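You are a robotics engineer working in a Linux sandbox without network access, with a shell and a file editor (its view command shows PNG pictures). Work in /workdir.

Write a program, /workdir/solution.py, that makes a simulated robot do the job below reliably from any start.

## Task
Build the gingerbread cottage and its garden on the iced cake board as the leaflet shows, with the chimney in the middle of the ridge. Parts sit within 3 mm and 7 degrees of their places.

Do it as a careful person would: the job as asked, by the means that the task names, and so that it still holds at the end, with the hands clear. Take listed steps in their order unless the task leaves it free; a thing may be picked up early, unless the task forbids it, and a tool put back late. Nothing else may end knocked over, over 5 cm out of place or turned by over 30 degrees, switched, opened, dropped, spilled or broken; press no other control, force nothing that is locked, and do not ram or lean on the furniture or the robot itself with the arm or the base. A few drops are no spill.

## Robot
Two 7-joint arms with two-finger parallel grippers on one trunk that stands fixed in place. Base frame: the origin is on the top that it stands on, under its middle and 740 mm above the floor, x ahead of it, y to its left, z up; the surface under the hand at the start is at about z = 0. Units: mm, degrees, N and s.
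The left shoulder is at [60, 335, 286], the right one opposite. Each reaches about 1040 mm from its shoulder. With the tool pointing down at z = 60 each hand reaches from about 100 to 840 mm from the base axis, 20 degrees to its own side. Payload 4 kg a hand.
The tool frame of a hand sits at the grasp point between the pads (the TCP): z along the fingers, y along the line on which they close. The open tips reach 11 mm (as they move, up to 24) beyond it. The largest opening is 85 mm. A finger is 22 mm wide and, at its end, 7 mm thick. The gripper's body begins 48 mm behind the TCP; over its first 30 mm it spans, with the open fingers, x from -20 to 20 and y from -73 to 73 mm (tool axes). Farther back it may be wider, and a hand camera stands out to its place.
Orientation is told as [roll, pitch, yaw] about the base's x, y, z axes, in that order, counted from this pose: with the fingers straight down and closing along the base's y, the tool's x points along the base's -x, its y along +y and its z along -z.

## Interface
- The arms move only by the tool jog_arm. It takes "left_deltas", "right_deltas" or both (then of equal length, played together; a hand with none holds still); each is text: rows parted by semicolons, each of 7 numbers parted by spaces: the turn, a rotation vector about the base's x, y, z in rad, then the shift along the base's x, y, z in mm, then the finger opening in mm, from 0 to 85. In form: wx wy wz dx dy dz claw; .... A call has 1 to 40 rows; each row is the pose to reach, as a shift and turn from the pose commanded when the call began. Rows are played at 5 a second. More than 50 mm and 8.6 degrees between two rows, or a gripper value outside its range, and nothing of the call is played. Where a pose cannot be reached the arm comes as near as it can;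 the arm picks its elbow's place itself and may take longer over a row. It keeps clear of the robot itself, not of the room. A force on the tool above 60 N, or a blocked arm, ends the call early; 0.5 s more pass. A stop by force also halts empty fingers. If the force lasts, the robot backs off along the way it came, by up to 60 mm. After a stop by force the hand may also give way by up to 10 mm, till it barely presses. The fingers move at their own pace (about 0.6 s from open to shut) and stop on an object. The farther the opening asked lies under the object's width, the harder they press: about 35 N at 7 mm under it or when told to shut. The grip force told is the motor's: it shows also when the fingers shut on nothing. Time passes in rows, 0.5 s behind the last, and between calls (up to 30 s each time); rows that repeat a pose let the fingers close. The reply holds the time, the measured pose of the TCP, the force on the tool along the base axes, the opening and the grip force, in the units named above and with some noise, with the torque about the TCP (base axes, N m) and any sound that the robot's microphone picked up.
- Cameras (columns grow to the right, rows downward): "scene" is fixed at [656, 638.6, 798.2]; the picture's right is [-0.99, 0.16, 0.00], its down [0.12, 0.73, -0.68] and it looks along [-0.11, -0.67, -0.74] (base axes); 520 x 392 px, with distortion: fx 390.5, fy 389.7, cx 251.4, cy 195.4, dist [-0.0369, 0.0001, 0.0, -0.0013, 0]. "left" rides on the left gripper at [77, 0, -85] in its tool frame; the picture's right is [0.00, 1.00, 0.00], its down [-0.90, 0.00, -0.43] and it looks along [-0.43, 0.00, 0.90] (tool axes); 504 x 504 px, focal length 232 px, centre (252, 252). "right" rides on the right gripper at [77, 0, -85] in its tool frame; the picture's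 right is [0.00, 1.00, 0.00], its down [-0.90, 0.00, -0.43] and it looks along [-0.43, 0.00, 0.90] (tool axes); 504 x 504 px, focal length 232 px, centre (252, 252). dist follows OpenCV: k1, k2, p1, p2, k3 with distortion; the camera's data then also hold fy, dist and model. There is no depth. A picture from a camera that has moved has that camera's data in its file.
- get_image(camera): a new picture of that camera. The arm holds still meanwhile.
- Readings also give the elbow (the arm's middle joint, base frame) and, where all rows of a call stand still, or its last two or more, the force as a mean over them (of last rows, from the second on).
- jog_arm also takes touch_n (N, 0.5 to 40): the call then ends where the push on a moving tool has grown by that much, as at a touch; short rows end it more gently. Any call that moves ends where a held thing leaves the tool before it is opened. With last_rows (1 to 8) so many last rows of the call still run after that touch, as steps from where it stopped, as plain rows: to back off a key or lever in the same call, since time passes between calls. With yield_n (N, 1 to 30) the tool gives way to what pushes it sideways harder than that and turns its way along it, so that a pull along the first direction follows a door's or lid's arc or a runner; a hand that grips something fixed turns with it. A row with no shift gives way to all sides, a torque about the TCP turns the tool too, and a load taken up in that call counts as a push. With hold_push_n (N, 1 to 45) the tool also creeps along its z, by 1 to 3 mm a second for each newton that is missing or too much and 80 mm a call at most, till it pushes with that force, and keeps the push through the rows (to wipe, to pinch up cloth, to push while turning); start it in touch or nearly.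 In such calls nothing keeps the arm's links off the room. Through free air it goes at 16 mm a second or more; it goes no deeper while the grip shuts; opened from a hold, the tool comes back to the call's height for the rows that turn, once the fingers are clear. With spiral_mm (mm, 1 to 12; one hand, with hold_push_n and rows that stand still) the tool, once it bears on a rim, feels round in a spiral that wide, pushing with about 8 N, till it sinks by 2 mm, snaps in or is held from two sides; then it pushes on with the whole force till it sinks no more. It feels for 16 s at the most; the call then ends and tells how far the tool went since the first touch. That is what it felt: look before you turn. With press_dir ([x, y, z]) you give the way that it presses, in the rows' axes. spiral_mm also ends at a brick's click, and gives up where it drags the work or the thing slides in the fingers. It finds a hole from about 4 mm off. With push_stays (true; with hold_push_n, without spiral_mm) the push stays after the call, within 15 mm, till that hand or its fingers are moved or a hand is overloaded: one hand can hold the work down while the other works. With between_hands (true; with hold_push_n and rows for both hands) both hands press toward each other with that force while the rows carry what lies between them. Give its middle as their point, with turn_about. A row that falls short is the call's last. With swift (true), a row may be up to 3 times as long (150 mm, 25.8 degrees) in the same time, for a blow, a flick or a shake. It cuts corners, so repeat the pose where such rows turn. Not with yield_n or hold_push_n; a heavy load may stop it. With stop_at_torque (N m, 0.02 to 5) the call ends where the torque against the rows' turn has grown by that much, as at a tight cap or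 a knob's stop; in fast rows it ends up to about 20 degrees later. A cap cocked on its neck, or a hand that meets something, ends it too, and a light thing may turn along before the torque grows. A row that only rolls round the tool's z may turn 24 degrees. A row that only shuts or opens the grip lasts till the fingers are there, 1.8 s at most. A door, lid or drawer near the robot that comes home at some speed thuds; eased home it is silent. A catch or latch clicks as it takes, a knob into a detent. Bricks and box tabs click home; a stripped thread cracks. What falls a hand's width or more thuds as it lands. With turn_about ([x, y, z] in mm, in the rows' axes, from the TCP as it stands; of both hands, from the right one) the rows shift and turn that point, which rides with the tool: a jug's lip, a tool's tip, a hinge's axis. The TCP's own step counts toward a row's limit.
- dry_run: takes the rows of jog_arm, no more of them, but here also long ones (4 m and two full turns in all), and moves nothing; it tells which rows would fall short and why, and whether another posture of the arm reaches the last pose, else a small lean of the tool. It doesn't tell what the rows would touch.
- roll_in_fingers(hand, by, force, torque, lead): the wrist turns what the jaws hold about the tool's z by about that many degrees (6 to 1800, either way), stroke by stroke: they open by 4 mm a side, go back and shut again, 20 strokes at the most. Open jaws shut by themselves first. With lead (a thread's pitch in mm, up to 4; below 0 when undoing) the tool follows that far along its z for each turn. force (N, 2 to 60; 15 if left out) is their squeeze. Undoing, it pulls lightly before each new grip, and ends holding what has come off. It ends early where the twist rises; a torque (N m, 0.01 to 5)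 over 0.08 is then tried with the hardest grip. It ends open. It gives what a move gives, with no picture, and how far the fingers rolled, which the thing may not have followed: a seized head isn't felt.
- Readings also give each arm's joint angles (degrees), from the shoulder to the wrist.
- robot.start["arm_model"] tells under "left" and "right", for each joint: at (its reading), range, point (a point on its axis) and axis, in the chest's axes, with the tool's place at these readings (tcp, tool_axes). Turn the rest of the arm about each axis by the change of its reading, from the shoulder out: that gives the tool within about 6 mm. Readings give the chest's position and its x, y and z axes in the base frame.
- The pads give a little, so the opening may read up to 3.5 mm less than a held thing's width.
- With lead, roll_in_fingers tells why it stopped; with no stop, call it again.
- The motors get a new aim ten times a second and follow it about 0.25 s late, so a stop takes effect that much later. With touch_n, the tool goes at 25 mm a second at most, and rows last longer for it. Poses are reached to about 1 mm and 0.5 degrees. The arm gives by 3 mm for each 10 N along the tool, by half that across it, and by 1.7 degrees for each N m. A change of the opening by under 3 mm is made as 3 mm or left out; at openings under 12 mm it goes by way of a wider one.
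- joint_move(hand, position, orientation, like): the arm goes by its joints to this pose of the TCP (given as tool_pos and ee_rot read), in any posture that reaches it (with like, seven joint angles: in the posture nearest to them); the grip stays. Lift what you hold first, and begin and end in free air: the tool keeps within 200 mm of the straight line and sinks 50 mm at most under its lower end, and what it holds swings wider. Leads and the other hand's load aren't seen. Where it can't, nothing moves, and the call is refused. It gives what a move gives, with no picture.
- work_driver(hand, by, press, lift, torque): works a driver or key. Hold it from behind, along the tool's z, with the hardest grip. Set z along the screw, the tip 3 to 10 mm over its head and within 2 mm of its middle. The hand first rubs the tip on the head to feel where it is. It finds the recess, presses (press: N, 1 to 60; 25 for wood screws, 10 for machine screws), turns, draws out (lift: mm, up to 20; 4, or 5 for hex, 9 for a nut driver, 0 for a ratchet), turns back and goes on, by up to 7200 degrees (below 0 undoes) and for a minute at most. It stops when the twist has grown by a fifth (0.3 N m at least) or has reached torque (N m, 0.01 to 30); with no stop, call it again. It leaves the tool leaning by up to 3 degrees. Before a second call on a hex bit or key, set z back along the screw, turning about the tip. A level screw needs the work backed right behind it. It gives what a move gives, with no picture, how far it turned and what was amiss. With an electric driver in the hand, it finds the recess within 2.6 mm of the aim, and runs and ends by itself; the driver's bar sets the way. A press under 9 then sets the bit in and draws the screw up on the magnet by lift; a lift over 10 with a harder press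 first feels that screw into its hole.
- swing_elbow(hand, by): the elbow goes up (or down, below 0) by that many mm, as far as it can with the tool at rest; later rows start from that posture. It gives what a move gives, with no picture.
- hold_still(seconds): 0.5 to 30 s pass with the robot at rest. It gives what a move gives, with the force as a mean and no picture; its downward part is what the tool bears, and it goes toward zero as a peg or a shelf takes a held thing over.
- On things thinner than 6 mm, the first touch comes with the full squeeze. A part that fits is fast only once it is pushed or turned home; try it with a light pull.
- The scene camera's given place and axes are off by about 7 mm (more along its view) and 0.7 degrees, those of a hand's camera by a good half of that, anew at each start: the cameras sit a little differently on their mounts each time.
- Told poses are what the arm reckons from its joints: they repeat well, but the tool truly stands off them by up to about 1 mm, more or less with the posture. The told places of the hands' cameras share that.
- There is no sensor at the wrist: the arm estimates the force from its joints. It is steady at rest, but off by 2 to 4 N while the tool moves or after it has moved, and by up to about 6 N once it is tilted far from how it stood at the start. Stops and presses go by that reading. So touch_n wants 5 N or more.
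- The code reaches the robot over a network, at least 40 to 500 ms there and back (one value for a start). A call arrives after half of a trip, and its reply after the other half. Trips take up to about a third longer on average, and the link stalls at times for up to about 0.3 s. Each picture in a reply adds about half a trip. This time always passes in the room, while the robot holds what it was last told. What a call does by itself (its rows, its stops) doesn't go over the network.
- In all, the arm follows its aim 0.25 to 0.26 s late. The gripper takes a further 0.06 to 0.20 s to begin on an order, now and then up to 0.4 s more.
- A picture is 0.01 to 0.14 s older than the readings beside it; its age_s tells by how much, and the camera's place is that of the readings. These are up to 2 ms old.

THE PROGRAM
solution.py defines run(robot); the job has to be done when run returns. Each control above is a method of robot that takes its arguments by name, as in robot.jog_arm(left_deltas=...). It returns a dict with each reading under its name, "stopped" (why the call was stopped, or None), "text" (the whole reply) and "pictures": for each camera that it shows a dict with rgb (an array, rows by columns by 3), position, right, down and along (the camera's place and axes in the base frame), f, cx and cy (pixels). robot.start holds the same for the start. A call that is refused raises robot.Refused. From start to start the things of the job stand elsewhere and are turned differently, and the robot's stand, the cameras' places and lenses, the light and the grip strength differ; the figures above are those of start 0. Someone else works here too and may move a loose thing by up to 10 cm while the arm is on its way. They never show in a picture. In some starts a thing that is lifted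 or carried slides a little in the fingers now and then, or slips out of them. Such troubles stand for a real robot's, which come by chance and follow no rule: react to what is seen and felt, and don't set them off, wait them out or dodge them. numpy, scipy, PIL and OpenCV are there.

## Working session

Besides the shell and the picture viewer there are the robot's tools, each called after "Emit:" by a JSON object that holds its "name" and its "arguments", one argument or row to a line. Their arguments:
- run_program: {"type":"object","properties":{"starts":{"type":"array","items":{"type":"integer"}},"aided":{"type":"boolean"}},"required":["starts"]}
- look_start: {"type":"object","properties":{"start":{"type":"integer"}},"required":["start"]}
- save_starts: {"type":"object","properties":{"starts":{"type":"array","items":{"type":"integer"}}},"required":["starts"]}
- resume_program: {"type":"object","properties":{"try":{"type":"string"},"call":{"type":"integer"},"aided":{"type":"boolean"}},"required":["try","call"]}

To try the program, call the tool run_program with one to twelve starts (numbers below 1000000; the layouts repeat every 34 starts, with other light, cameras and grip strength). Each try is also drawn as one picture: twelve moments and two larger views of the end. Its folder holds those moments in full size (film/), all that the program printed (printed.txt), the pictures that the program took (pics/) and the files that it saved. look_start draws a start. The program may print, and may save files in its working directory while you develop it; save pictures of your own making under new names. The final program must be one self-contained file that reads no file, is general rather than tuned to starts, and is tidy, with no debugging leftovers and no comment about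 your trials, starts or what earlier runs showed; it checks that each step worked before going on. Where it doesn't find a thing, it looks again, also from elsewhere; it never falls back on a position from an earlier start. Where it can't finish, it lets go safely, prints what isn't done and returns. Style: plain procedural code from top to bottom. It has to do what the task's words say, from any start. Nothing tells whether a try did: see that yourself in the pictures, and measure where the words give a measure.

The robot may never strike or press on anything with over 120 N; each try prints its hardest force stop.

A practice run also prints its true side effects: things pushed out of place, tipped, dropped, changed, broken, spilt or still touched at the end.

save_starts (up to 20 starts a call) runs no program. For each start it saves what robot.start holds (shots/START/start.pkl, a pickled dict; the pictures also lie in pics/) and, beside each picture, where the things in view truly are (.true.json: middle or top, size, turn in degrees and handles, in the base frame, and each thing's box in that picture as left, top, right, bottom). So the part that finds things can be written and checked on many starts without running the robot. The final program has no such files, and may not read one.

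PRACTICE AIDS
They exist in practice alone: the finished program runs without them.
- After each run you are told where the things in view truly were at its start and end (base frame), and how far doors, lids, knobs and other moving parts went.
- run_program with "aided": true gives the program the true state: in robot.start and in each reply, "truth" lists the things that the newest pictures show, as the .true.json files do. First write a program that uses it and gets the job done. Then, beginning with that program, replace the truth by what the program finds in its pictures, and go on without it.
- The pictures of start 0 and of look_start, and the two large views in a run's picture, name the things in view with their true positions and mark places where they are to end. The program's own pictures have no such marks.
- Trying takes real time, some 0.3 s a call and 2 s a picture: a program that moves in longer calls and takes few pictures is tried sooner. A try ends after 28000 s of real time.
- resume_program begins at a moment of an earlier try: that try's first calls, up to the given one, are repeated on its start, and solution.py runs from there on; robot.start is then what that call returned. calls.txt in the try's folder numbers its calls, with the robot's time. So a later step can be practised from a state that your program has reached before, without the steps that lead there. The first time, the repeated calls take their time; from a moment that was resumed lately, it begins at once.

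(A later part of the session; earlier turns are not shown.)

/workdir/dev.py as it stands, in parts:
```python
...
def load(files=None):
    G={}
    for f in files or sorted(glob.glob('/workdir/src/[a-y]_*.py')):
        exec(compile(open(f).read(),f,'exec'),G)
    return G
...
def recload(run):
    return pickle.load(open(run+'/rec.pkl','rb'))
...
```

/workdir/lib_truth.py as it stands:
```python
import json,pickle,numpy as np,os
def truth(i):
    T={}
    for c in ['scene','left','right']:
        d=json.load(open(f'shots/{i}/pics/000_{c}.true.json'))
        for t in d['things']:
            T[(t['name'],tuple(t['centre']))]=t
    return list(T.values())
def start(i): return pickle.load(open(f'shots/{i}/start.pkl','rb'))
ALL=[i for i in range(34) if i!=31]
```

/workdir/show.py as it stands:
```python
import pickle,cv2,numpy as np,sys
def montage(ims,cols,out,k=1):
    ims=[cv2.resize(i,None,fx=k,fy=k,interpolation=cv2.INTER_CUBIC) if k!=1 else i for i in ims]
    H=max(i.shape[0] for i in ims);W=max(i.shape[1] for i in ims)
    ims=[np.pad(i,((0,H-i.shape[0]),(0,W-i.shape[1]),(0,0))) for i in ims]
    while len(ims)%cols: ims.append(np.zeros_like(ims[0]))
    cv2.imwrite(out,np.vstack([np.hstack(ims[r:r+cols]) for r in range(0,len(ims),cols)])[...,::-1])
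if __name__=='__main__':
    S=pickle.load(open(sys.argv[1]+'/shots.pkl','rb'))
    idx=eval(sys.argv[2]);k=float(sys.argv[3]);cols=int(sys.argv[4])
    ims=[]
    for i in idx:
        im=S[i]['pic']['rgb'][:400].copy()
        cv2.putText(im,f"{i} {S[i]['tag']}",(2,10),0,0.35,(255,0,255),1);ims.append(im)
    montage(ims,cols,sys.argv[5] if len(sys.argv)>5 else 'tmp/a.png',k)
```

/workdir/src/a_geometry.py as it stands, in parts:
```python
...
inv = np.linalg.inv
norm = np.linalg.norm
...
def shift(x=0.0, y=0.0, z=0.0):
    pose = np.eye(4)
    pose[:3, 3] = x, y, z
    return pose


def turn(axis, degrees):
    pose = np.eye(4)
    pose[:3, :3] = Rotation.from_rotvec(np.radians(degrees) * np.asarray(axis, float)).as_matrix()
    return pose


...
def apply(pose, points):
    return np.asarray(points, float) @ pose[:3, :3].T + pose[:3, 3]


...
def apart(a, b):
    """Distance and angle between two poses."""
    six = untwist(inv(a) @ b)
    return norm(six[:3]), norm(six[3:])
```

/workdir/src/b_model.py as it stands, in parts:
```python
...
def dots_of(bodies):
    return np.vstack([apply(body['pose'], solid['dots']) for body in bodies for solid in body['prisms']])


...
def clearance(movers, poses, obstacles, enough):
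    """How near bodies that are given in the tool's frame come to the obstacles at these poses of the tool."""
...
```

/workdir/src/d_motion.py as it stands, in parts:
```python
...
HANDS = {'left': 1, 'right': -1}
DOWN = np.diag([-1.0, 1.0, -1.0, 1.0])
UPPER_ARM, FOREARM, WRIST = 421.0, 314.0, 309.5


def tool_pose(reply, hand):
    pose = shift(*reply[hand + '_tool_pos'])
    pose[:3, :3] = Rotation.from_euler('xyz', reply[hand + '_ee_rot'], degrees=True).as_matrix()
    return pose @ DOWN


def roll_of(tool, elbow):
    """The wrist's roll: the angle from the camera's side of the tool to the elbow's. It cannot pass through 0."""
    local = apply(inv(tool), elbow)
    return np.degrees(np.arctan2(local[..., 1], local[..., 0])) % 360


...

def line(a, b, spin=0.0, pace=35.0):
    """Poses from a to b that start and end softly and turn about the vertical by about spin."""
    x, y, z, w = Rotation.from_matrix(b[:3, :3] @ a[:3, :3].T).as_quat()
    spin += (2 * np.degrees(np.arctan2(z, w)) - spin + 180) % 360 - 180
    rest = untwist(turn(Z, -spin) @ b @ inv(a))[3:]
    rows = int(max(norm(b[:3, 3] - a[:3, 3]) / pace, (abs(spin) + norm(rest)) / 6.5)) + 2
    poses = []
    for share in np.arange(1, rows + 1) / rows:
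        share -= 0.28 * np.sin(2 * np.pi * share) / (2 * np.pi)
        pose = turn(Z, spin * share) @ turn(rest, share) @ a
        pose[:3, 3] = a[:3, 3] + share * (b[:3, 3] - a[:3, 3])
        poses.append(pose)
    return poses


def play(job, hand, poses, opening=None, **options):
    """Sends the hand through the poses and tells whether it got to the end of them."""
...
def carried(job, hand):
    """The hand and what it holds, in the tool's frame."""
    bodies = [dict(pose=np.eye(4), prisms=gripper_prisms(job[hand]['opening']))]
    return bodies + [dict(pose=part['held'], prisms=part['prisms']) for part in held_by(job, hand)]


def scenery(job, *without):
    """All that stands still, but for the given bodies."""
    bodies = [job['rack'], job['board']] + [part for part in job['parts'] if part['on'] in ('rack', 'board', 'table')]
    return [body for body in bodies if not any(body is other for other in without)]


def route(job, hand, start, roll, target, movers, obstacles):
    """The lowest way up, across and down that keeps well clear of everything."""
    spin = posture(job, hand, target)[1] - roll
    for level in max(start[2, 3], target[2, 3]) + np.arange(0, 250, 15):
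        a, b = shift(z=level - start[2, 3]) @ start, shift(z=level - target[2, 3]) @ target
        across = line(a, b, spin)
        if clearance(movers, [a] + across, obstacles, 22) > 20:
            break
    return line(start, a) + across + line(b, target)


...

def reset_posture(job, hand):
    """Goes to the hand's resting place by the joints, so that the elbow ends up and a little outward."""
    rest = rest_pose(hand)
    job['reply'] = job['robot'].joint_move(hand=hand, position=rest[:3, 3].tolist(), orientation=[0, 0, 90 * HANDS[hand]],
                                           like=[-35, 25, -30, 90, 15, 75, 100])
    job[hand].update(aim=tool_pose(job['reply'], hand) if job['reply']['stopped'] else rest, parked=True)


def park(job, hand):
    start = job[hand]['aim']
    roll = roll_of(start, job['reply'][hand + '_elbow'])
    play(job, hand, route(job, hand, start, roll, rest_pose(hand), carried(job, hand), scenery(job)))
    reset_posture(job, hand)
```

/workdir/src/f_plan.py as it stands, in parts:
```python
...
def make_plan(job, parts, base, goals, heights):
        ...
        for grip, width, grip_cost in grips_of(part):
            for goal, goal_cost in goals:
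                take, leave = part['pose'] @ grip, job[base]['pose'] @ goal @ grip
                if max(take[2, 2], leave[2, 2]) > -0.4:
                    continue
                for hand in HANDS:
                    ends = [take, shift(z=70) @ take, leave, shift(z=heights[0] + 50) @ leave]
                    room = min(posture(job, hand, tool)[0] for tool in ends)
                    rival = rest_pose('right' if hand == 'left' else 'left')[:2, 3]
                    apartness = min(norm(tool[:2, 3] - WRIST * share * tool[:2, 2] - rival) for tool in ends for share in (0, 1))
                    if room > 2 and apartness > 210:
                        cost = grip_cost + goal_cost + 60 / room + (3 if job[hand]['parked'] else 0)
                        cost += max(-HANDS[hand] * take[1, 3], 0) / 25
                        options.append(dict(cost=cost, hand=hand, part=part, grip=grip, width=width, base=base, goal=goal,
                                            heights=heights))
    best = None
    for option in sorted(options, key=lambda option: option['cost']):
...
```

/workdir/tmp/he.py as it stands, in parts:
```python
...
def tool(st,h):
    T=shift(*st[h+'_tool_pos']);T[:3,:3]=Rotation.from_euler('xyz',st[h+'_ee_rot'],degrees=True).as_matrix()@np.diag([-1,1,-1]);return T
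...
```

```bash
cd /workdir && python3 - <<'E'
import cv2,sys
sys.path.insert(0,'.')
from show import montage
import glob
f=['runs/015_start13/film/09_481s.png']+[sorted(glob.glob('runs/015_start%d/film/*'%s))[k] for s,k in ((8,9),(17,9))]
ims=[cv2.cvtColor(cv2.imread(x),cv2.COLOR_BGR2RGB) for x in f];print([i.shape for i in ims])
ims=[cv2.resize(i,(520,392)) for i in ims]
montage(ims,3,'tmp/a.png')
E
python3 - <<'E'
import json,glob,sys,numpy as np
sys.path.insert(0,'/workdir')
from lib_truth import *
seen={}
for i in range(34):
    try: T=truth(i)
    except Exception as e: continue
    g=lambda n:[t for t in T if n in t['name']][0]
    a=np.array(g('door')['centre'][:2]);w=np.array(g('window')['centre'][:2]);v=(w-a)/np.linalg.norm(w-a);u=np.array([v[1],-v[0]]);o=(a+w)/2
    for t in T:
        if 'ginger' not in t['name'] and 'cake' not in t['name']:
            c=np.array(t['centre']);seen.setdefault(t['name'],[]).append((i,c.astype(int).tolist(),[int((c[:2]-o)@u),int((c[:2]-o)@v)],t.get('size')))
    print(i,o.astype(int),int(np.degrees(np.arctan2(u[1],u[0]))),end=' | ')
print()
for k,v in seen.items(): print(k,len(v),v[:3])
E
```

```text
[(400, 640, 3), (400, 640, 3), (400, 640, 3)]
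0 [375  39] 0 | 1 [375 -63] 0 | 2 [381 -64] 0 | 3 [328 -31] -1 | 4 [383 137] 0 | 5 [375  -5] 0 | 6 [380  49] -1 | 7 [371  35] 0 | 8 [370 112] -46 | 9 [369 -56] 0 | 10 [382  38] 0 | 11 [392   0] 0 | 12 [377  17] 1 | 13 [329 -11] 1 | 14 [391  34] 0 | 15 [379 102] 1 | 16 [381 -14] 0 | 17 [372 109] 0 | 18 [394 -42] 0 | 19 [375 -55] 0 | 20 [375  45] 0 | 21 [376 -80] 0 | 22 [382  -5] 0 | 23 [379  23] -1 | 24 [384 -49] -1 | 25 [367 -67] 0 | 26 [385  30] -1 | 27 [381  16] 0 | 28 [378 -54] 0 | 29 [356 108] -44 | 30 [368 -57] 0 | 32 [385 -75] 1 | 33 [327  32] 0 | 
```

View /workdir/tmp/a.png

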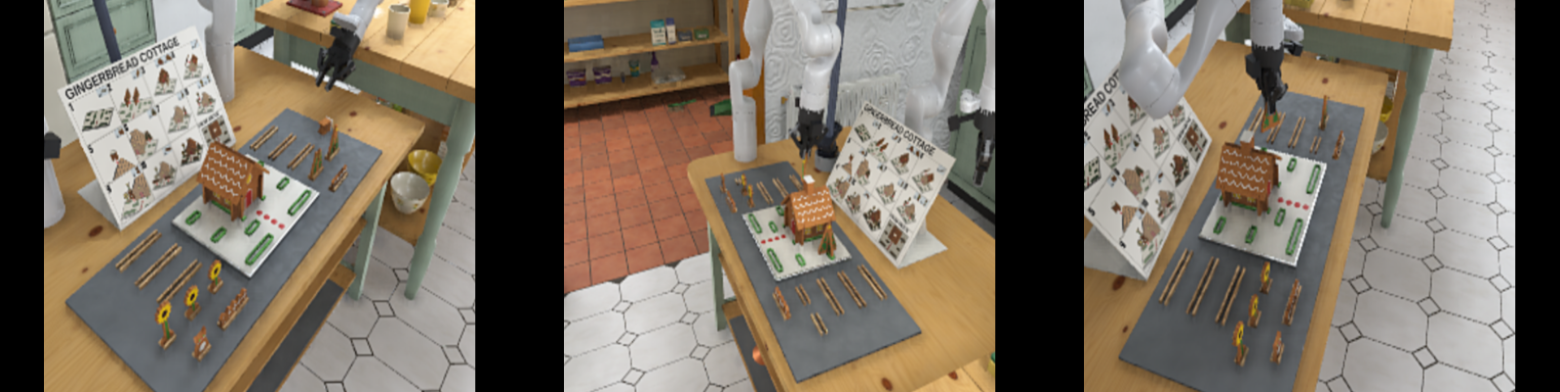

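```bash
cd /workdir && mkdir -p tmp/src_v2 && cp src/* tmp/src_v2/ && python3 - <<'E'
s=open('src/d_motion.py').read()
s=s.replace(s[s.index("def roll_of(tool"):s.index("def line(a, b")],'''def postures(job, hand, tool):
    """For each swing of the elbow: the joint angles at this pose of the tool, and the room that they leave, in degrees.

    The room also shrinks where the elbow or the wrist comes down beyond the table's ends."""
    shoulder, wrist = job['shoulder'][hand], tool[:3, 3] - WRIST * tool[:3, 2]
    span = norm(wrist - shoulder)
    ahead = (wrist - shoulder) / span
    along = np.clip((span ** 2 + UPPER_ARM ** 2 - FOREARM ** 2) / (2 * span), 0, UPPER_ARM - 0.1)
    outward = np.cross(Z, ahead) / norm(np.cross(Z, ahead))
    bulge = np.outer(np.cos(np.radians(SWINGS)), np.cross(ahead, outward)) + np.outer(np.sin(np.radians(SWINGS)), HANDS[hand] * outward)
    elbow = shoulder + along * ahead + np.sqrt(UPPER_ARM ** 2 - along ** 2) * bulge
    links = np.stack(np.broadcast_arrays(Z, elbow - shoulder, wrist - elbow, tool[:3, 2]), 1)
    links = links / norm(links, axis=2, keepdims=True)
    hinges = np.cross(links[:, :-1], links[:, 1:])
    axes = np.stack(np.broadcast_arrays(Y, *hinges.swapaxes(0, 1), -tool[:3, 1]), 1)
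    joints = np.zeros((len(SWINGS), 7))
    joints[:, ::2] = np.arctan2((np.cross(axes[:, :-1], axes[:, 1:]) * links).sum(2), (axes[:, :-1] * axes[:, 1:]).sum(2))
    joints[:, 1::2] = np.arctan2(norm(hinges, axis=2), (links[:, :-1] * links[:, 1:]).sum(2))
    joints = np.degrees(joints) * (-1, 1, 1, 1, 1, 1, 1)
    room = (np.minimum(joints - LOWEST, HIGHEST - joints) * (0.5, 1, 0.5, 1, 0.5, 1, 0.5)).min(1)
    for _, sideways, height in (apply(inv(job['rack']['pose']), joint).T for joint in (elbow, wrist)):
        room = np.minimum(room, np.maximum(570 - abs(sideways), height - 470) / 4)
    return joints, room


def best_swing(job, hand, tool):
    return np.argmax(np.minimum(postures(job, hand, tool)[1], 25) - 0.15 * abs(SWINGS - 10))


def room_at(job, hand, tool):
    return (postures(job, hand, tool)[1] - 0.15 * abs(SWINGS - 10)).max()


''')
s=s.replace('''UPPER_ARM, FOREARM, WRIST = 421.0, 314.0, 309.5
''','''UPPER_ARM, FOREARM, WRIST = 421.0, 314.0, 309.5
LOWEST, HIGHEST = (-150, 2, -150, 18, -150, 12, -172), (150, 115, 150, 145, 150, 117, 172)
SWINGS = np.arange(-30, 51, 10.0)
''')
s=s[:s.index("def route(job")]+'''def route(job, hand, start, target, spin=0.0):
    """The lowest way up, across and down that keeps well clear of everything, the loose chimney too."""
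    if norm(start[:2, 3] - target[:2, 3]) < 6 and apart(start, target)[1] < 6:
        return line(start, target) + [target]
    movers, obstacles = carried(job, hand), scenery(job)
    lows = [apply(tool, dots_of(movers))[:, 2].min() for tool in (start, target)]
    for level in range(66, 320, 14):
        a, b = (shift(z=max(level - low, 0)) @ tool for tool, low in zip((start, target), lows))
        across = line(a, b, spin)
        if clearance(movers, [a] + across, obstacles, 22) > 20:
            break
    return line(start, a) + across + line(b, target) + [target]


def hub(job, hand, tool, swing):
    """A pose high over the table and within easy reach, to which the tool gets from here without turning."""
    lift = max(240 - apply(tool, dots_of(carried(job, hand)))[:, 2].min(), 0)
    outward = (tool[:3, 3] - WRIST * tool[:3, 2] - job['shoulder'][hand]) * (1, 1, 0)
    hubs = {step: shift(*step * outward / norm(outward) + lift * Z) @ tool for step in range(-240, 181, 30)}
    return hubs[max(hubs, key=lambda step: min(postures(job, hand, hubs[step])[1][swing], 18) - abs(step) / 40)]


def swing_to(job, hand, tool, swing):
    """Goes by the joints to a pose high over the table, with the elbow swung as given."""
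    job['reply'] = job['robot'].joint_move(
        hand=hand, position=tool[:3, 3].tolist(), like=postures(job, hand, tool)[0][swing].tolist(),
        orientation=Rotation.from_matrix((tool @ DOWN)[:3, :3]).as_euler('xyz', degrees=True).tolist())
    job[hand]['aim'] = tool_pose(job['reply'], hand) if job['reply']['stopped'] else tool
    return not job['reply']['stopped']


def travel(job, hand, target):
    """Takes the hand to the target over the top of things: straight if the joints can follow, or else by way of two hubs."""
    park(job, other_than(hand))
    job[hand]['parked'] = False
    start, angles = job[hand]['aim'], job['reply'][hand + '_joint angles']
    swing = abs(postures(job, hand, start)[0] - angles).sum(1).argmin()
    way = route(job, hand, start, target, angles[6] - postures(job, hand, target)[0][swing, 6])
    joints, rooms = (np.array(values)[:, swing] for values in zip(*[postures(job, hand, pose) for pose in way]))
    smooth = abs(np.diff(joints, axis=0, prepend=[angles])).max() < 30 and rooms.min() > min(rooms[0], rooms[-1], 10) - 3
    wanted = best_swing(job, hand, target)
    if smooth and rooms[-1] > min(room_at(job, hand, target), 12) - 6 and abs(swing - wanted) < 4:
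        return play(job, hand, way)
    play(job, hand, route(job, hand, start, hub(job, hand, start, swing)))
    return swing_to(job, hand, hub(job, hand, target, wanted), wanted) and play(job, hand, route(job, hand, job[hand]['aim'], target))


def other_than(hand):
    return 'right' if hand == 'left' else 'left'


def rest_pose(hand):
    return shift(430, 500 * HANDS[hand], 280) @ turn(Z, 90 * HANDS[hand]) @ DOWN


def park(job, hand):
    """Takes the hand out of the other one's way."""
    if not job[hand]['parked']:
        start, rest = job[hand]['aim'], rest_pose(hand)
        swing = abs(postures(job, hand, start)[0] - job['reply'][hand + '_joint angles']).sum(1).argmin()
        play(job, hand, route(job, hand, start, hub(job, hand, start, swing)))
        job[hand]['parked'] = swing_to(job, hand, rest, best_swing(job, hand, rest))
'''
open('src/d_motion.py','w').write(s)
import re
for f in ('e_find','f_plan','g_task'):
    s=open('src/%s.py'%f).read()
    s=re.sub(r"posture\(job, hand, (\w+)\)\[0\]",r"room_at(job, hand, \1)",s)
    s=s.replace("reset_posture(job, hand)","park(job, hand)").replace("rest_pose('right' if hand == 'left' else 'left')","rest_pose(other_than(hand))")
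    open('src/%s.py'%f,'w').write(s)
E
grep -n "posture" src/[efg]*.py; cat > tmp/t_ik.py <<'E'
import sys;sys.path.insert(0,'/workdir')
from dev import *
G=load();globals().update(G);np.set_printoptions(precision=0,suppress=True,linewidth=200)
job=dict(rack=dict(pose=np.eye(4)),shoulder={h:np.array([60,335*k,286.]) for h,k in HANDS.items()})
for run in sys.argv[1:]:
    R=recload(run);E=[];S=[];D=[];t=0
    for c,n,r in R['calls']:
        if 'left_elbow' not in r: continue
        if n=='joint_move': D.append(r['t']-t)
        t=r['t']
        for h in HANDS:
            J=postures(job,h,tool_pose(r,h))[0];k=abs(J-r[h+'_joint angles']).sum(1).argmin();E.append(abs(J[k]-r[h+'_joint angles']).max());S.append(SWINGS[k])
    print(run,np.percentile(E,[50,90,99,100]),np.percentile(S,[0,2,10,50,90,98,100]),np.array(D)[:5]*10)
E
python3 tmp/t_ik.py runs/015_start{6,12,15,18,9}; head -c 600 runs/015_start6/calls.txt
```

```text
runs/015_start6 [ 13. 231. 241. 304.] [-30. -10. -10.  10.  10.  20.  40.] [30. 29. 24. 12. 17.]
runs/015_start12 [ 10. 230. 254. 272.] [-30. -20. -10.  10.  10.  20.  40.] [30. 35. 23. 11. 19.]
runs/015_start15 [122. 232. 246. 297.] [-30. -30. -20. -10.  10.  30.  50.] [129.  31.  17.  15.  12.]
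runs/015_start18 [  8. 232. 274. 295.] [-30. -20. -10.   0.  10.  20.  50.] [28. 34. 21. 17.  9.]
runs/015_start9 [ 28. 232. 247. 267.] [-20. -10. -10.  10.  10.  20.  40.] [37. 78. 23. 13. 21.]
1 3.0 s joint_move
2 5.9 s joint_move
3 6.0 s get_image
4 13.9 s jog_arm
5 14.1 s get_image
6 19.3 s jog_arm
7 19.5 s get_image
8 24.3 s jog_arm
9 24.5 s get_image
10 29.1 s jog_arm
11 29.3 s get_image
12 38.4 s jog_arm
13 40.8 s joint_move
14 46.4 s jog_arm
15 46.5 s get_image
16 51.5 s jog_arm
17 51.7 s get_image
18 56.5 s jog_arm
19 56.6 s get_image
20 61.3 s jog_arm
21 61.5 s get_image
22 70.4 s jog_arm
23 70.6 s get_image
24 74.5 s jog_arm
25 74.7 s get_image
26 77.9 s jog_arm
27 80.7 s jog_arm
28 82.0 s jog_arm
29 82.2 s get_image
30 84.1 s jog_arm
31 90.4 s jog_arm
32 90.6 s get_image
3
```

```bash
cd /workdir && ls src && cat > tmp/t_ik2.py <<'E'
import sys;sys.path.insert(0,'/workdir')
from dev import *
G=load();globals().update(G);np.set_printoptions(precision=0,suppress=True,linewidth=200)
job=dict(rack=dict(pose=np.eye(4)),shoulder={h:np.array([60,335*k,286.]) for h,k in HANDS.items()})
R=recload(sys.argv[1]);last={};n=0
for c,nm,r in R['calls']:
    if 'left_elbow' not in r: continue
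    for h in HANDS:
        T=tool_pose(r,h)
        if h in last and max(apart(T,last[h]))<60: continue
        last[h]=T
        J=postures(job,h,T)[0];k=abs(J-r[h+'_joint angles']).sum(1).argmin()
        if abs(J[k]-r[h+'_joint angles']).max()>20 and n<14: n+=1;print(c,nm[:5],h[0],T[:3,3],np.array(r[h+'_joint angles']),J[k],SWINGS[k],np.array(r[h+'_elbow']))
E
python3 tmp/t_ik2.py runs/015_start6; python3 tmp/t_ik2.py runs/015_start15 | head -8
```

```text
a_geometry.py
b_model.py
c_vision.py
d_motion.py
e_find.py
f_plan.py
g_task.py
z_dev.py
1 joint r [ 434. -150.  265.] [ -1.  21. -37.  93.  13.  70. 141.] [ -46.   19.  -26.   94.    9.   70. -162.] -10.0 [ 207. -339.  680.]
2 joint r [ 430. -500.  280.] [-42.  17. -23.  93.   7.  72. 108.] [   2.   17.  -29.   94.    9.   72. -123.] -10.0 [ 145. -415.  689.]
4 jog_a r [545. -32. 150.] [ 15.  47. -32.  72.  25.  68.  77.] [ -46.   46.  -27.   72.   21.   67. -108.] -20.0 [ 356. -255.  575.]
6 jog_a r [454. -26. 150.] [ 30.  35. -11.  89.   8.  57.  -4.] [-38.  35.   0.  89.   0.  57.  -2.] 0.0 [ 270. -214.  632.]
8 jog_a r [503.  47. 150.] [ 45.  44.   9.  70.  -7.  66. -75.] [-34.  45.  14.  69. -10.  67.  87.] 10.0 [ 272. -126.  587.]
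10 jog_a r [486.  28. 151.] [  55.   43.   28.   77.  -21.   65. -140.] [ -15.   51.   53.   75.  -40.   73. -177.] 40.0 [229. -98. 593.]
12 jog_a r [ 429. -501.  280.] [-19.  15.   8.  94.  -2.  71. 117.] [  24.   15.   -0.   94.   -0.   71. -114.] 0.0 [ 162. -370.  692.]
48 jog_a r [ 545. -243.  118.] [ -4.  39. -23.  92.  18.  53.  63.] [-21.  37. -16.  93.  12.  52. -88.] -10.0 [ 320. -355.  616.]
51 jog_a r [ 505. -199.   67.] [  2.  41. -22. 100.  20.  44.  55.] [-27.  40. -16. 100.  15.  43. -85.] -10.0 [ 333. -325.  606.]
55 jog_a r [461.  87.  98.] [ 44.  47.  -3.  74.   2.  58. -48.] [-46.  48.  -0.  74.   1.  58.  46.] 0.0 [ 285. -119.  572.]
68 jog_a r [414.   8. 124.] [ 40.  37.  -4.  91.   0.  55. -44.] [-43.  37.   0.  90.   3.  55.  42.] 0.0 [ 257. -173.  623.]
70 jog_a r [ 456. -153.  173.] [  39.   26.   21.  101.  -11.   55. -105.] [-10.  27.  21. 101. -11.  55. 127.] 10.0 [ 207. -219.  664.]
72 jog_a r [ 375. -196.  172.] [  41.   16.   22.  117.   -8.   49. -105.] [  0.  17.  30. 116. -11.  49. 127.] 10.0 [ 151. -260.  691.]
81 jog_a r [504.  47. 197.] [ 31.  44. -18.  64.  13.  74.  41.] [-47.  43. -14.  64.  10.  74. -55.] -10.0 [ 309. -184.  592.]
1 joint r [ 446. -111.  264.] [  8.  24. -31.  88.  13.  72. 139.] [ -46.   22.  -23.   89.    9.   71. -158.] -10.0 [ 226. -313.  672.]
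2 joint r [ 430. -500.  280.] [-41.  17. -22.  93.   6.  71. 109.] [   2.   16.  -29.   94.    9.   71. -123.] -10.0 [ 145. -412.  690.]
4 jog_a r [581.  40. 150.] [ 24.  56. -30.  52.  26.  78.  77.] [-45.  55. -24.  51.  20.  77. -99.] -20.0 [ 379. -194.  524.]
6 jog_a r [500.  52. 150.] [ 35.  45. -12.  69.   9.  66.  -7.] [-48.  45. -14.  69.  10.  67.  -5.] -10.0 [ 307. -164.  584.]
8 jog_a r [546. 123. 150.] [ 45.  57.   7.  42.  -6.  81. -80.] [-40.  59.  11.  41. -10.  82.  87.] 10.0 [315. -83. 512.]
10 jog_a r [528. 106. 150.] [  51.   53.   22.   53.  -18.   76. -148.] [ -25.   62.   57.   51.  -48.   85. -180.] 50.0 [276. -70. 536.]
12 jog_a r [ 430. -499.  280.] [-26.  15.  -1.  94.   0.  71. 114.] [  24.   15.   -0.   95.    0.   71. -114.] 0.0 [ 156. -382.  692.]
46 jog_a r [ 560. -181.  118.] [  3.  42. -23.  86.  18.  56.  61.] [-26.  40. -15.  86.  12.  55. -84.] -10.0 [ 338. -320.  601.]
```

```bash
cd /workdir && python3 - <<'E'
s=open('src/d_motion.py').read()
s=s.replace("""    joints = np.degrees(joints) * (-1, 1, 1, 1, 1, 1, 1)
""","""    joints = np.degrees(joints) * (-side, 1, side, 1, side, 1, side)
""")
s=s.replace("""    shoulder, wrist = job['shoulder'][hand], tool[:3, 3] - WRIST * tool[:3, 2]
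    span = norm(wrist - shoulder)
""","""    side, shoulder, wrist = HANDS[hand], job['shoulder'][hand], tool[:3, 3] - WRIST * tool[:3, 2]
    span = norm(wrist - shoulder)
""").replace("np.outer(np.sin(np.radians(SWINGS)), HANDS[hand] * outward)","np.outer(np.sin(np.radians(SWINGS)), side * outward)")
s=s.replace("route(job, hand, start, target, angles[6] - postures(job, hand, target)[0][swing, 6])","route(job, hand, start, target, HANDS[hand] * (angles[6] - postures(job, hand, target)[0][swing, 6]))")
open('src/d_motion.py','w').write(s)
E
python3 tmp/t_ik.py runs/015_start{6,12,15,18,9}; python3 tmp/t_ik2.py runs/015_start15 | head -8;  python3 tmp/t_ik2.py runs/015_start9 | head -8
```

```text
runs/015_start6 [ 6.  7. 10. 14.] [-20. -10.   0.  10.  10.  23.  50.] [30. 29. 24. 12. 17.]
runs/015_start12 [ 6.  8. 10. 11.] [-20. -10. -10.  10.  20.  20.  40.] [30. 35. 23. 11. 19.]
runs/015_start15 [  6.   8. 169. 178.] [-30. -30.   0.  10.  20.  40.  50.] [129.  31.  17.  15.  12.]
runs/015_start18 [ 6.  9.  9. 14.] [-20. -10. -10.  10.  10.  20.  40.] [28. 34. 21. 17.  9.]
runs/015_start9 [  7.   9.  12. 120.] [-20. -10.   0.  10.  10.  20.  20.] [37. 78. 23. 13. 21.]
197 jog_a l [392. 550.  91.] [-52.  56.  11.  86. 140. -88. -20.] [-58.  56.   0.  87. -34.  83. 155.] 0.0 [269. 611. 519.]
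200 jog_a l [481. 522.  90.] [-45.  59.   9.  78. 135. -89. -28.] [-55.  59. -12.  79. -32.  80. 142.] 10.0 [313. 588. 501.]
211 jog_a l [546.  78. 200.] [ 80.  35.  56. 107. 170. -25. -37.] [ 69.  31.  38. 105.  17.  26. 118.] -20.0 [111.  90. 628.]
218 jog_a l [598.  48. 219.] [ 77.  43.  64.  94. 151. -37. -22.] [ 62.  35.  34.  92.  10.  34. 126.] -20.0 [134.  46. 588.]
220 jog_a l [487. 366. 126.] [ 37.  45.  69. 107. 133. -63. -42.] [ 29.  38.  51. 105. -36.  54. 126.] -30.0 [304. 156. 581.]
222 jog_a l [568. 323. 124.] [ 36.  51.  65.  91. 131. -70. -53.] [ 27.  44.  44.  89. -34.  60. 114.] -30.0 [335. 143. 544.]
231 jog_a l [451.  48. 105.] [ 65.  44.  49.  97. 142. -58. -12.] [ 56.  40.  31.  95. -25.  52. 156.] -20.0 [190.  67. 588.]
238 jog_a l [509. -24. 134.] [ 61.  50.  48.  75. 142. -71. -21.] [ 58.  50.  39.  73. -32.  68. 154.] -30.0 [223.  47. 551.]
1 joint r [ 430. -332.  300.] [120. -38.  83.  99.  37.  87. 139.] [  0.  10.  -0.  97.   0.  73. 179.] 0.0 [ 196. -542.  623.]
```

```bash
cd /workdir && for s in 6 8 9 11 12 13 14 15 16 17 18 19; do echo "== $s"; grep -E "PLAN|False|STOPPED|HEARD|LOWGRIP|SET_BACK|REFUSED|SCAN.*gain ([4-9]|[0-9][0-9])\." runs/015_start$s/log.txt | sed 's/  */ /g' | cut -c1-110 | awk '/PLAN/{p=$3" "$4;next}{print p": "$0}' | grep -v -E "^chimney|STOPPED" | head -9; done
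```

```text
== 6
wall ('left',: 30 LOWGRIP 1.2 6.9
wall ('left',: 35 SCAN wall gain 6.0 [ 1. -4. 1.]
wall ('left',: 36 LOWGRIP 1.4 6.9
wall ('left',: 36 LOWER False
wall ('right',: 59 SCAN wall gain 13.5 [ 0. -5. 2.]
wall ('right',: 60 LOWER False
cat ('right',: 295 watch False slid [ 0.18 0.41 0.52 -0.06 -0.06 -0.08] off [ 0.49 -0.42 0.63 -0.09 0.05 -0.05] aside 0.0 tru
== 8
roof slab: 98 SCAN roof slab gain 4.3 [ 0. -2. 0.]
roof slab: 136 SCAN roof slab gain 9.6 [ 0. -1. -0.]
tall sunflower: 224 TAKE False
tall sunflower: 242 HOVER False
tall sunflower: 250 SET_BACK None
tall sunflower: 250 PUT False
tall sunflower: 268 HOVER False
tall sunflower: 276 SET_BACK None
tall sunflower: 276 PUT False
== 9
roof slab: 111 SCAN roof slab gain 4.6 [ 0. -2. 0.]
== 11
wall ('right',: 57 SCAN wall gain 9.1 [-1. -2. 3.]
wall ('right',: 58 LOWER False
== 12
roof slab: 122 LOWER False
roof slab: 130 LOWER False
roof slab: 136 LOWER False
roof slab: 145 SET_BACK None
roof slab: 145 PUT False
cat ('right',: 323 watch False slid [ 0.37 0.25 0.48 -0.08 -0.13 0.06] off [ 0.24 -0.38 0.66 0.14 0.06 0.15] aside 0.0 true-e
== 13
== 14
roof slab: 139 squeeze False 14.0 14.0 0.0
roof slab: 140 TAKE False
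roof slab: 142 SCAN roof slab gain 5.4 [-0. -2. 0.]
lower tree: 230 LOWGRIP 1.4 6.8
upper tree: 254 squeeze False 14.0 14.0 0.0
upper tree: 255 TAKE False
tall sunflower: 305 squeeze False 14.0 14.0 0.1
tall sunflower: 306 TAKE False
cat ('right',: 374 watch False slid [-0.09 0.64 0.57 -0.08 0.21 -0.01] off [ 0.09 0.05 0.83 -0.28 -0.04 -0.04] aside 0.0 true
== 15
roof slab: 121 SCAN roof slab gain 5.8 [-0. -0. -1.]
roof slab: 122 LOWER False
roof slab: 130 LOWER False
roof slab: 159 LOWER False
== 16
roof slab: 141 SCAN roof slab gain 5.4 [-0. -2. -1.]
roof slab: 142 LOWER False
roof slab: 148 LOWER False
roof slab: 155 SCAN roof slab gain 9.3 [-0. -1. -2.]
roof slab: 156 LOWER False
roof slab: 163 SET_BACK None
roof slab: 163 PUT False
== 17
wall ('left',: 43 SCAN wall gain 13.1 [-2. 2. 4.]
wall ('left',: 44 LOWER False
wall ('left',: 53 SET_BACK None
wall ('left',: 53 PUT False
roof slab: 135 SCAN roof slab gain 4.4 [-0. -2. 0.]
lower tree: 322 squeeze False 14.0 14.0 0.0
lower tree: 323 TAKE False
lower tree: 340 HOVER False
lower tree: 347 SET_BACK None
== 18
== 19
cat ('right',: 293 watch False slid [-0.23 0.5 0.56 -0.07 0.23 -0.09] off [-0.31 -0.45 0.44 -0.12 0.03 -0.11] aside -0.0 true
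fence ('left',: 331 watch False slid [-0.14 -0.02 -0.28 0.15 0.11 -0.01] off [-0.31 -0.09 0.18 -0.03 -0.16 0.05] aside 0.0 tru
```

```bash
cd /workdir && ls -la . src tmp | head -120 && cat build.sh && wc -l src/*
```

```text
.:
total 128
drwxr-xr-x  8 agent agent  4096 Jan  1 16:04 .
drwxr-xr-x 22 root  root   4096 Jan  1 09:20 ..
-rw-r--r--  1 agent agent   688 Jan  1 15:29 brief.py
-rwxr-xr-x  1 agent agent   199 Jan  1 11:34 build.sh
-rw-r--r--  1 agent agent   625 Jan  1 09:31 camlib.py
-rw-r--r--  1 agent agent  1766 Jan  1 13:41 check.py
-rw-r--r--  1 agent agent  1862 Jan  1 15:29 dev.py
-rw-r--r--  1 agent agent  1517 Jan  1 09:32 head.py
-rw-r--r--  1 agent agent   369 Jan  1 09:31 lib_truth.py
drwxr-xr-x  2 agent agent  4096 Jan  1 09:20 pics
drwxr-xr-x 35 agent agent  4096 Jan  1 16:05 runs
drwxr-xr-x 35 agent agent  4096 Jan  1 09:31 shots
-rw-r--r--  1 agent agent   844 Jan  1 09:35 show.py
-rw-r--r--  1 agent agent 61935 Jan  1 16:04 solution.py
drwxr-xr-x  2 agent agent  4096 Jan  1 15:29 src
drwxr-xr-x  3 agent agent  4096 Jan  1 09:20 start0
drwxr-xr-x  4 agent agent  4096 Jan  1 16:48 tmp

src:
total 92
drwxr-xr-x 2 agent agent  4096 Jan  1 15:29 .
drwxr-xr-x 8 agent agent  4096 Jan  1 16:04 ..
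-rw-r--r-- 1 agent agent  1095 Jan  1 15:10 a_geometry.py
-rw-r--r-- 1 agent agent  8546 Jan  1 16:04 b_model.py
-rw-r--r-- 1 agent agent 13196 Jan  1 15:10 c_vision.py
-rw-r--r-- 1 agent agent  8376 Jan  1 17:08 d_motion.py
-rw-r--r-- 1 agent agent 11707 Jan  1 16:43 e_find.py
-rw-r--r-- 1 agent agent  4978 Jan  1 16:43 f_plan.py
-rw-r--r-- 1 agent agent 11020 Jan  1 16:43 g_task.py
-rw-r--r-- 1 agent agent  5300 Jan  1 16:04 z_dev.py

tmp:
total 48192
drwxr-xr-x 4 agent agent     4096 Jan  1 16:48 .
drwxr-xr-x 8 agent agent     4096 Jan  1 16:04 ..
-rw-r--r-- 1 agent agent   814726 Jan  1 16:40 a.png
-rw-r--r-- 1 agent agent  1251562 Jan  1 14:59 b.png
-rw-r--r-- 1 agent agent     1327 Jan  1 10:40 board.py
-rw-r--r-- 1 agent agent     4584 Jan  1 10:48 bundle.py
-rw-r--r-- 1 agent agent    10746 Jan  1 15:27 e_dbg.py
-rw-r--r-- 1 agent agent      478 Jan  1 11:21 f5.py
-rw-r--r-- 1 agent agent 36665627 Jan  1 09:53 faces.pkl
-rw-r--r-- 1 agent agent     1364 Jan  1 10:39 faces.py
-rw-r--r-- 1 agent agent     1755 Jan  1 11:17 fit2.py
-rw-r--r-- 1 agent agent     2140 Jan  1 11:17 fit3.py
-rw-r--r-- 1 agent agent     1077 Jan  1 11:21 fit4.py
-rw-r--r-- 1 agent agent      981 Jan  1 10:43 fitboard.py
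-rw-r--r-- 1 agent agent     2018 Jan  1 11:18 he.py
-rw-r--r-- 1 agent agent      762 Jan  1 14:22 held.py
-rw-r--r-- 1 agent agent      493 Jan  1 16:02 hist.py
-rw-r--r-- 1 agent agent  1638989 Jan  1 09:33 l0.png
-rw-r--r-- 1 agent agent  1691895 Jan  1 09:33 l1.png
-rw-r--r-- 1 agent agent  1738434 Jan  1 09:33 l2.png
-rw-r--r-- 1 agent agent      914 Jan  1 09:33 leaf.py
-rw-r--r-- 1 agent agent  3259912 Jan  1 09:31 m.png
-rw-r--r-- 1 agent agent  2113964 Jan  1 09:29 s.png
-rw-r--r-- 1 agent agent      379 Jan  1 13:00 sf.py
drwxr-xr-x 2 agent agent     4096 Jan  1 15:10 src_v1
drwxr-xr-x 2 agent agent     4096 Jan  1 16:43 src_v2
-rw-r--r-- 1 agent agent      444 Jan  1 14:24 sv.py
-rw-r--r-- 1 agent agent      845 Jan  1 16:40 sw.py
-rw-r--r-- 1 agent agent      526 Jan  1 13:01 t1.py
-rw-r--r-- 1 agent agent      905 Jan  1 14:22 t2.py
-rw-r--r-- 1 agent agent     1332 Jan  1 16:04 t_c8.py
-rw-r--r-- 1 agent agent     1213 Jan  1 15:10 t_chim.py
-rw-r--r-- 1 agent agent     1320 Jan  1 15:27 t_chim2.py
-rw-r--r-- 1 agent agent      803 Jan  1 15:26 t_contact.py
-rw-r--r-- 1 agent agent     1211 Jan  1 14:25 t_held.py
-rw-r--r-- 1 agent agent      738 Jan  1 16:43 t_ik.py
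-rw-r--r-- 1 agent agent      714 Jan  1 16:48 t_ik2.py
-rw-r--r-- 1 agent agent      662 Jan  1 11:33 t_leaf.py
-rw-r--r-- 1 agent agent     2023 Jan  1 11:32 t_plan.py
-rw-r--r-- 1 agent agent      699 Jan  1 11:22 t_search.py
-rw-r--r-- 1 agent agent     1218 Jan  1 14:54 t_slide.py
-rw-r--r-- 1 agent agent     1325 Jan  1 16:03 t_tilt.py
-rw-r--r-- 1 agent agent     1859 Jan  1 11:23 test1.py
#!/bin/sh
cd /workdir
if [ "$1" = final ]; then cat src/[a-y]_*.py > solution.py; else cat src/[a-z]_*.py > solution.py; fi
python3 -m py_compile solution.py && wc -l solution.py; rm -rf __pycache__
   45 src/a_geometry.py
  178 src/b_model.py
  221 src/c_vision.py
  167 src/d_motion.py
  221 src/e_find.py
   89 src/f_plan.py
  257 src/g_task.py
   80 src/z_dev.py
 1258 total
```

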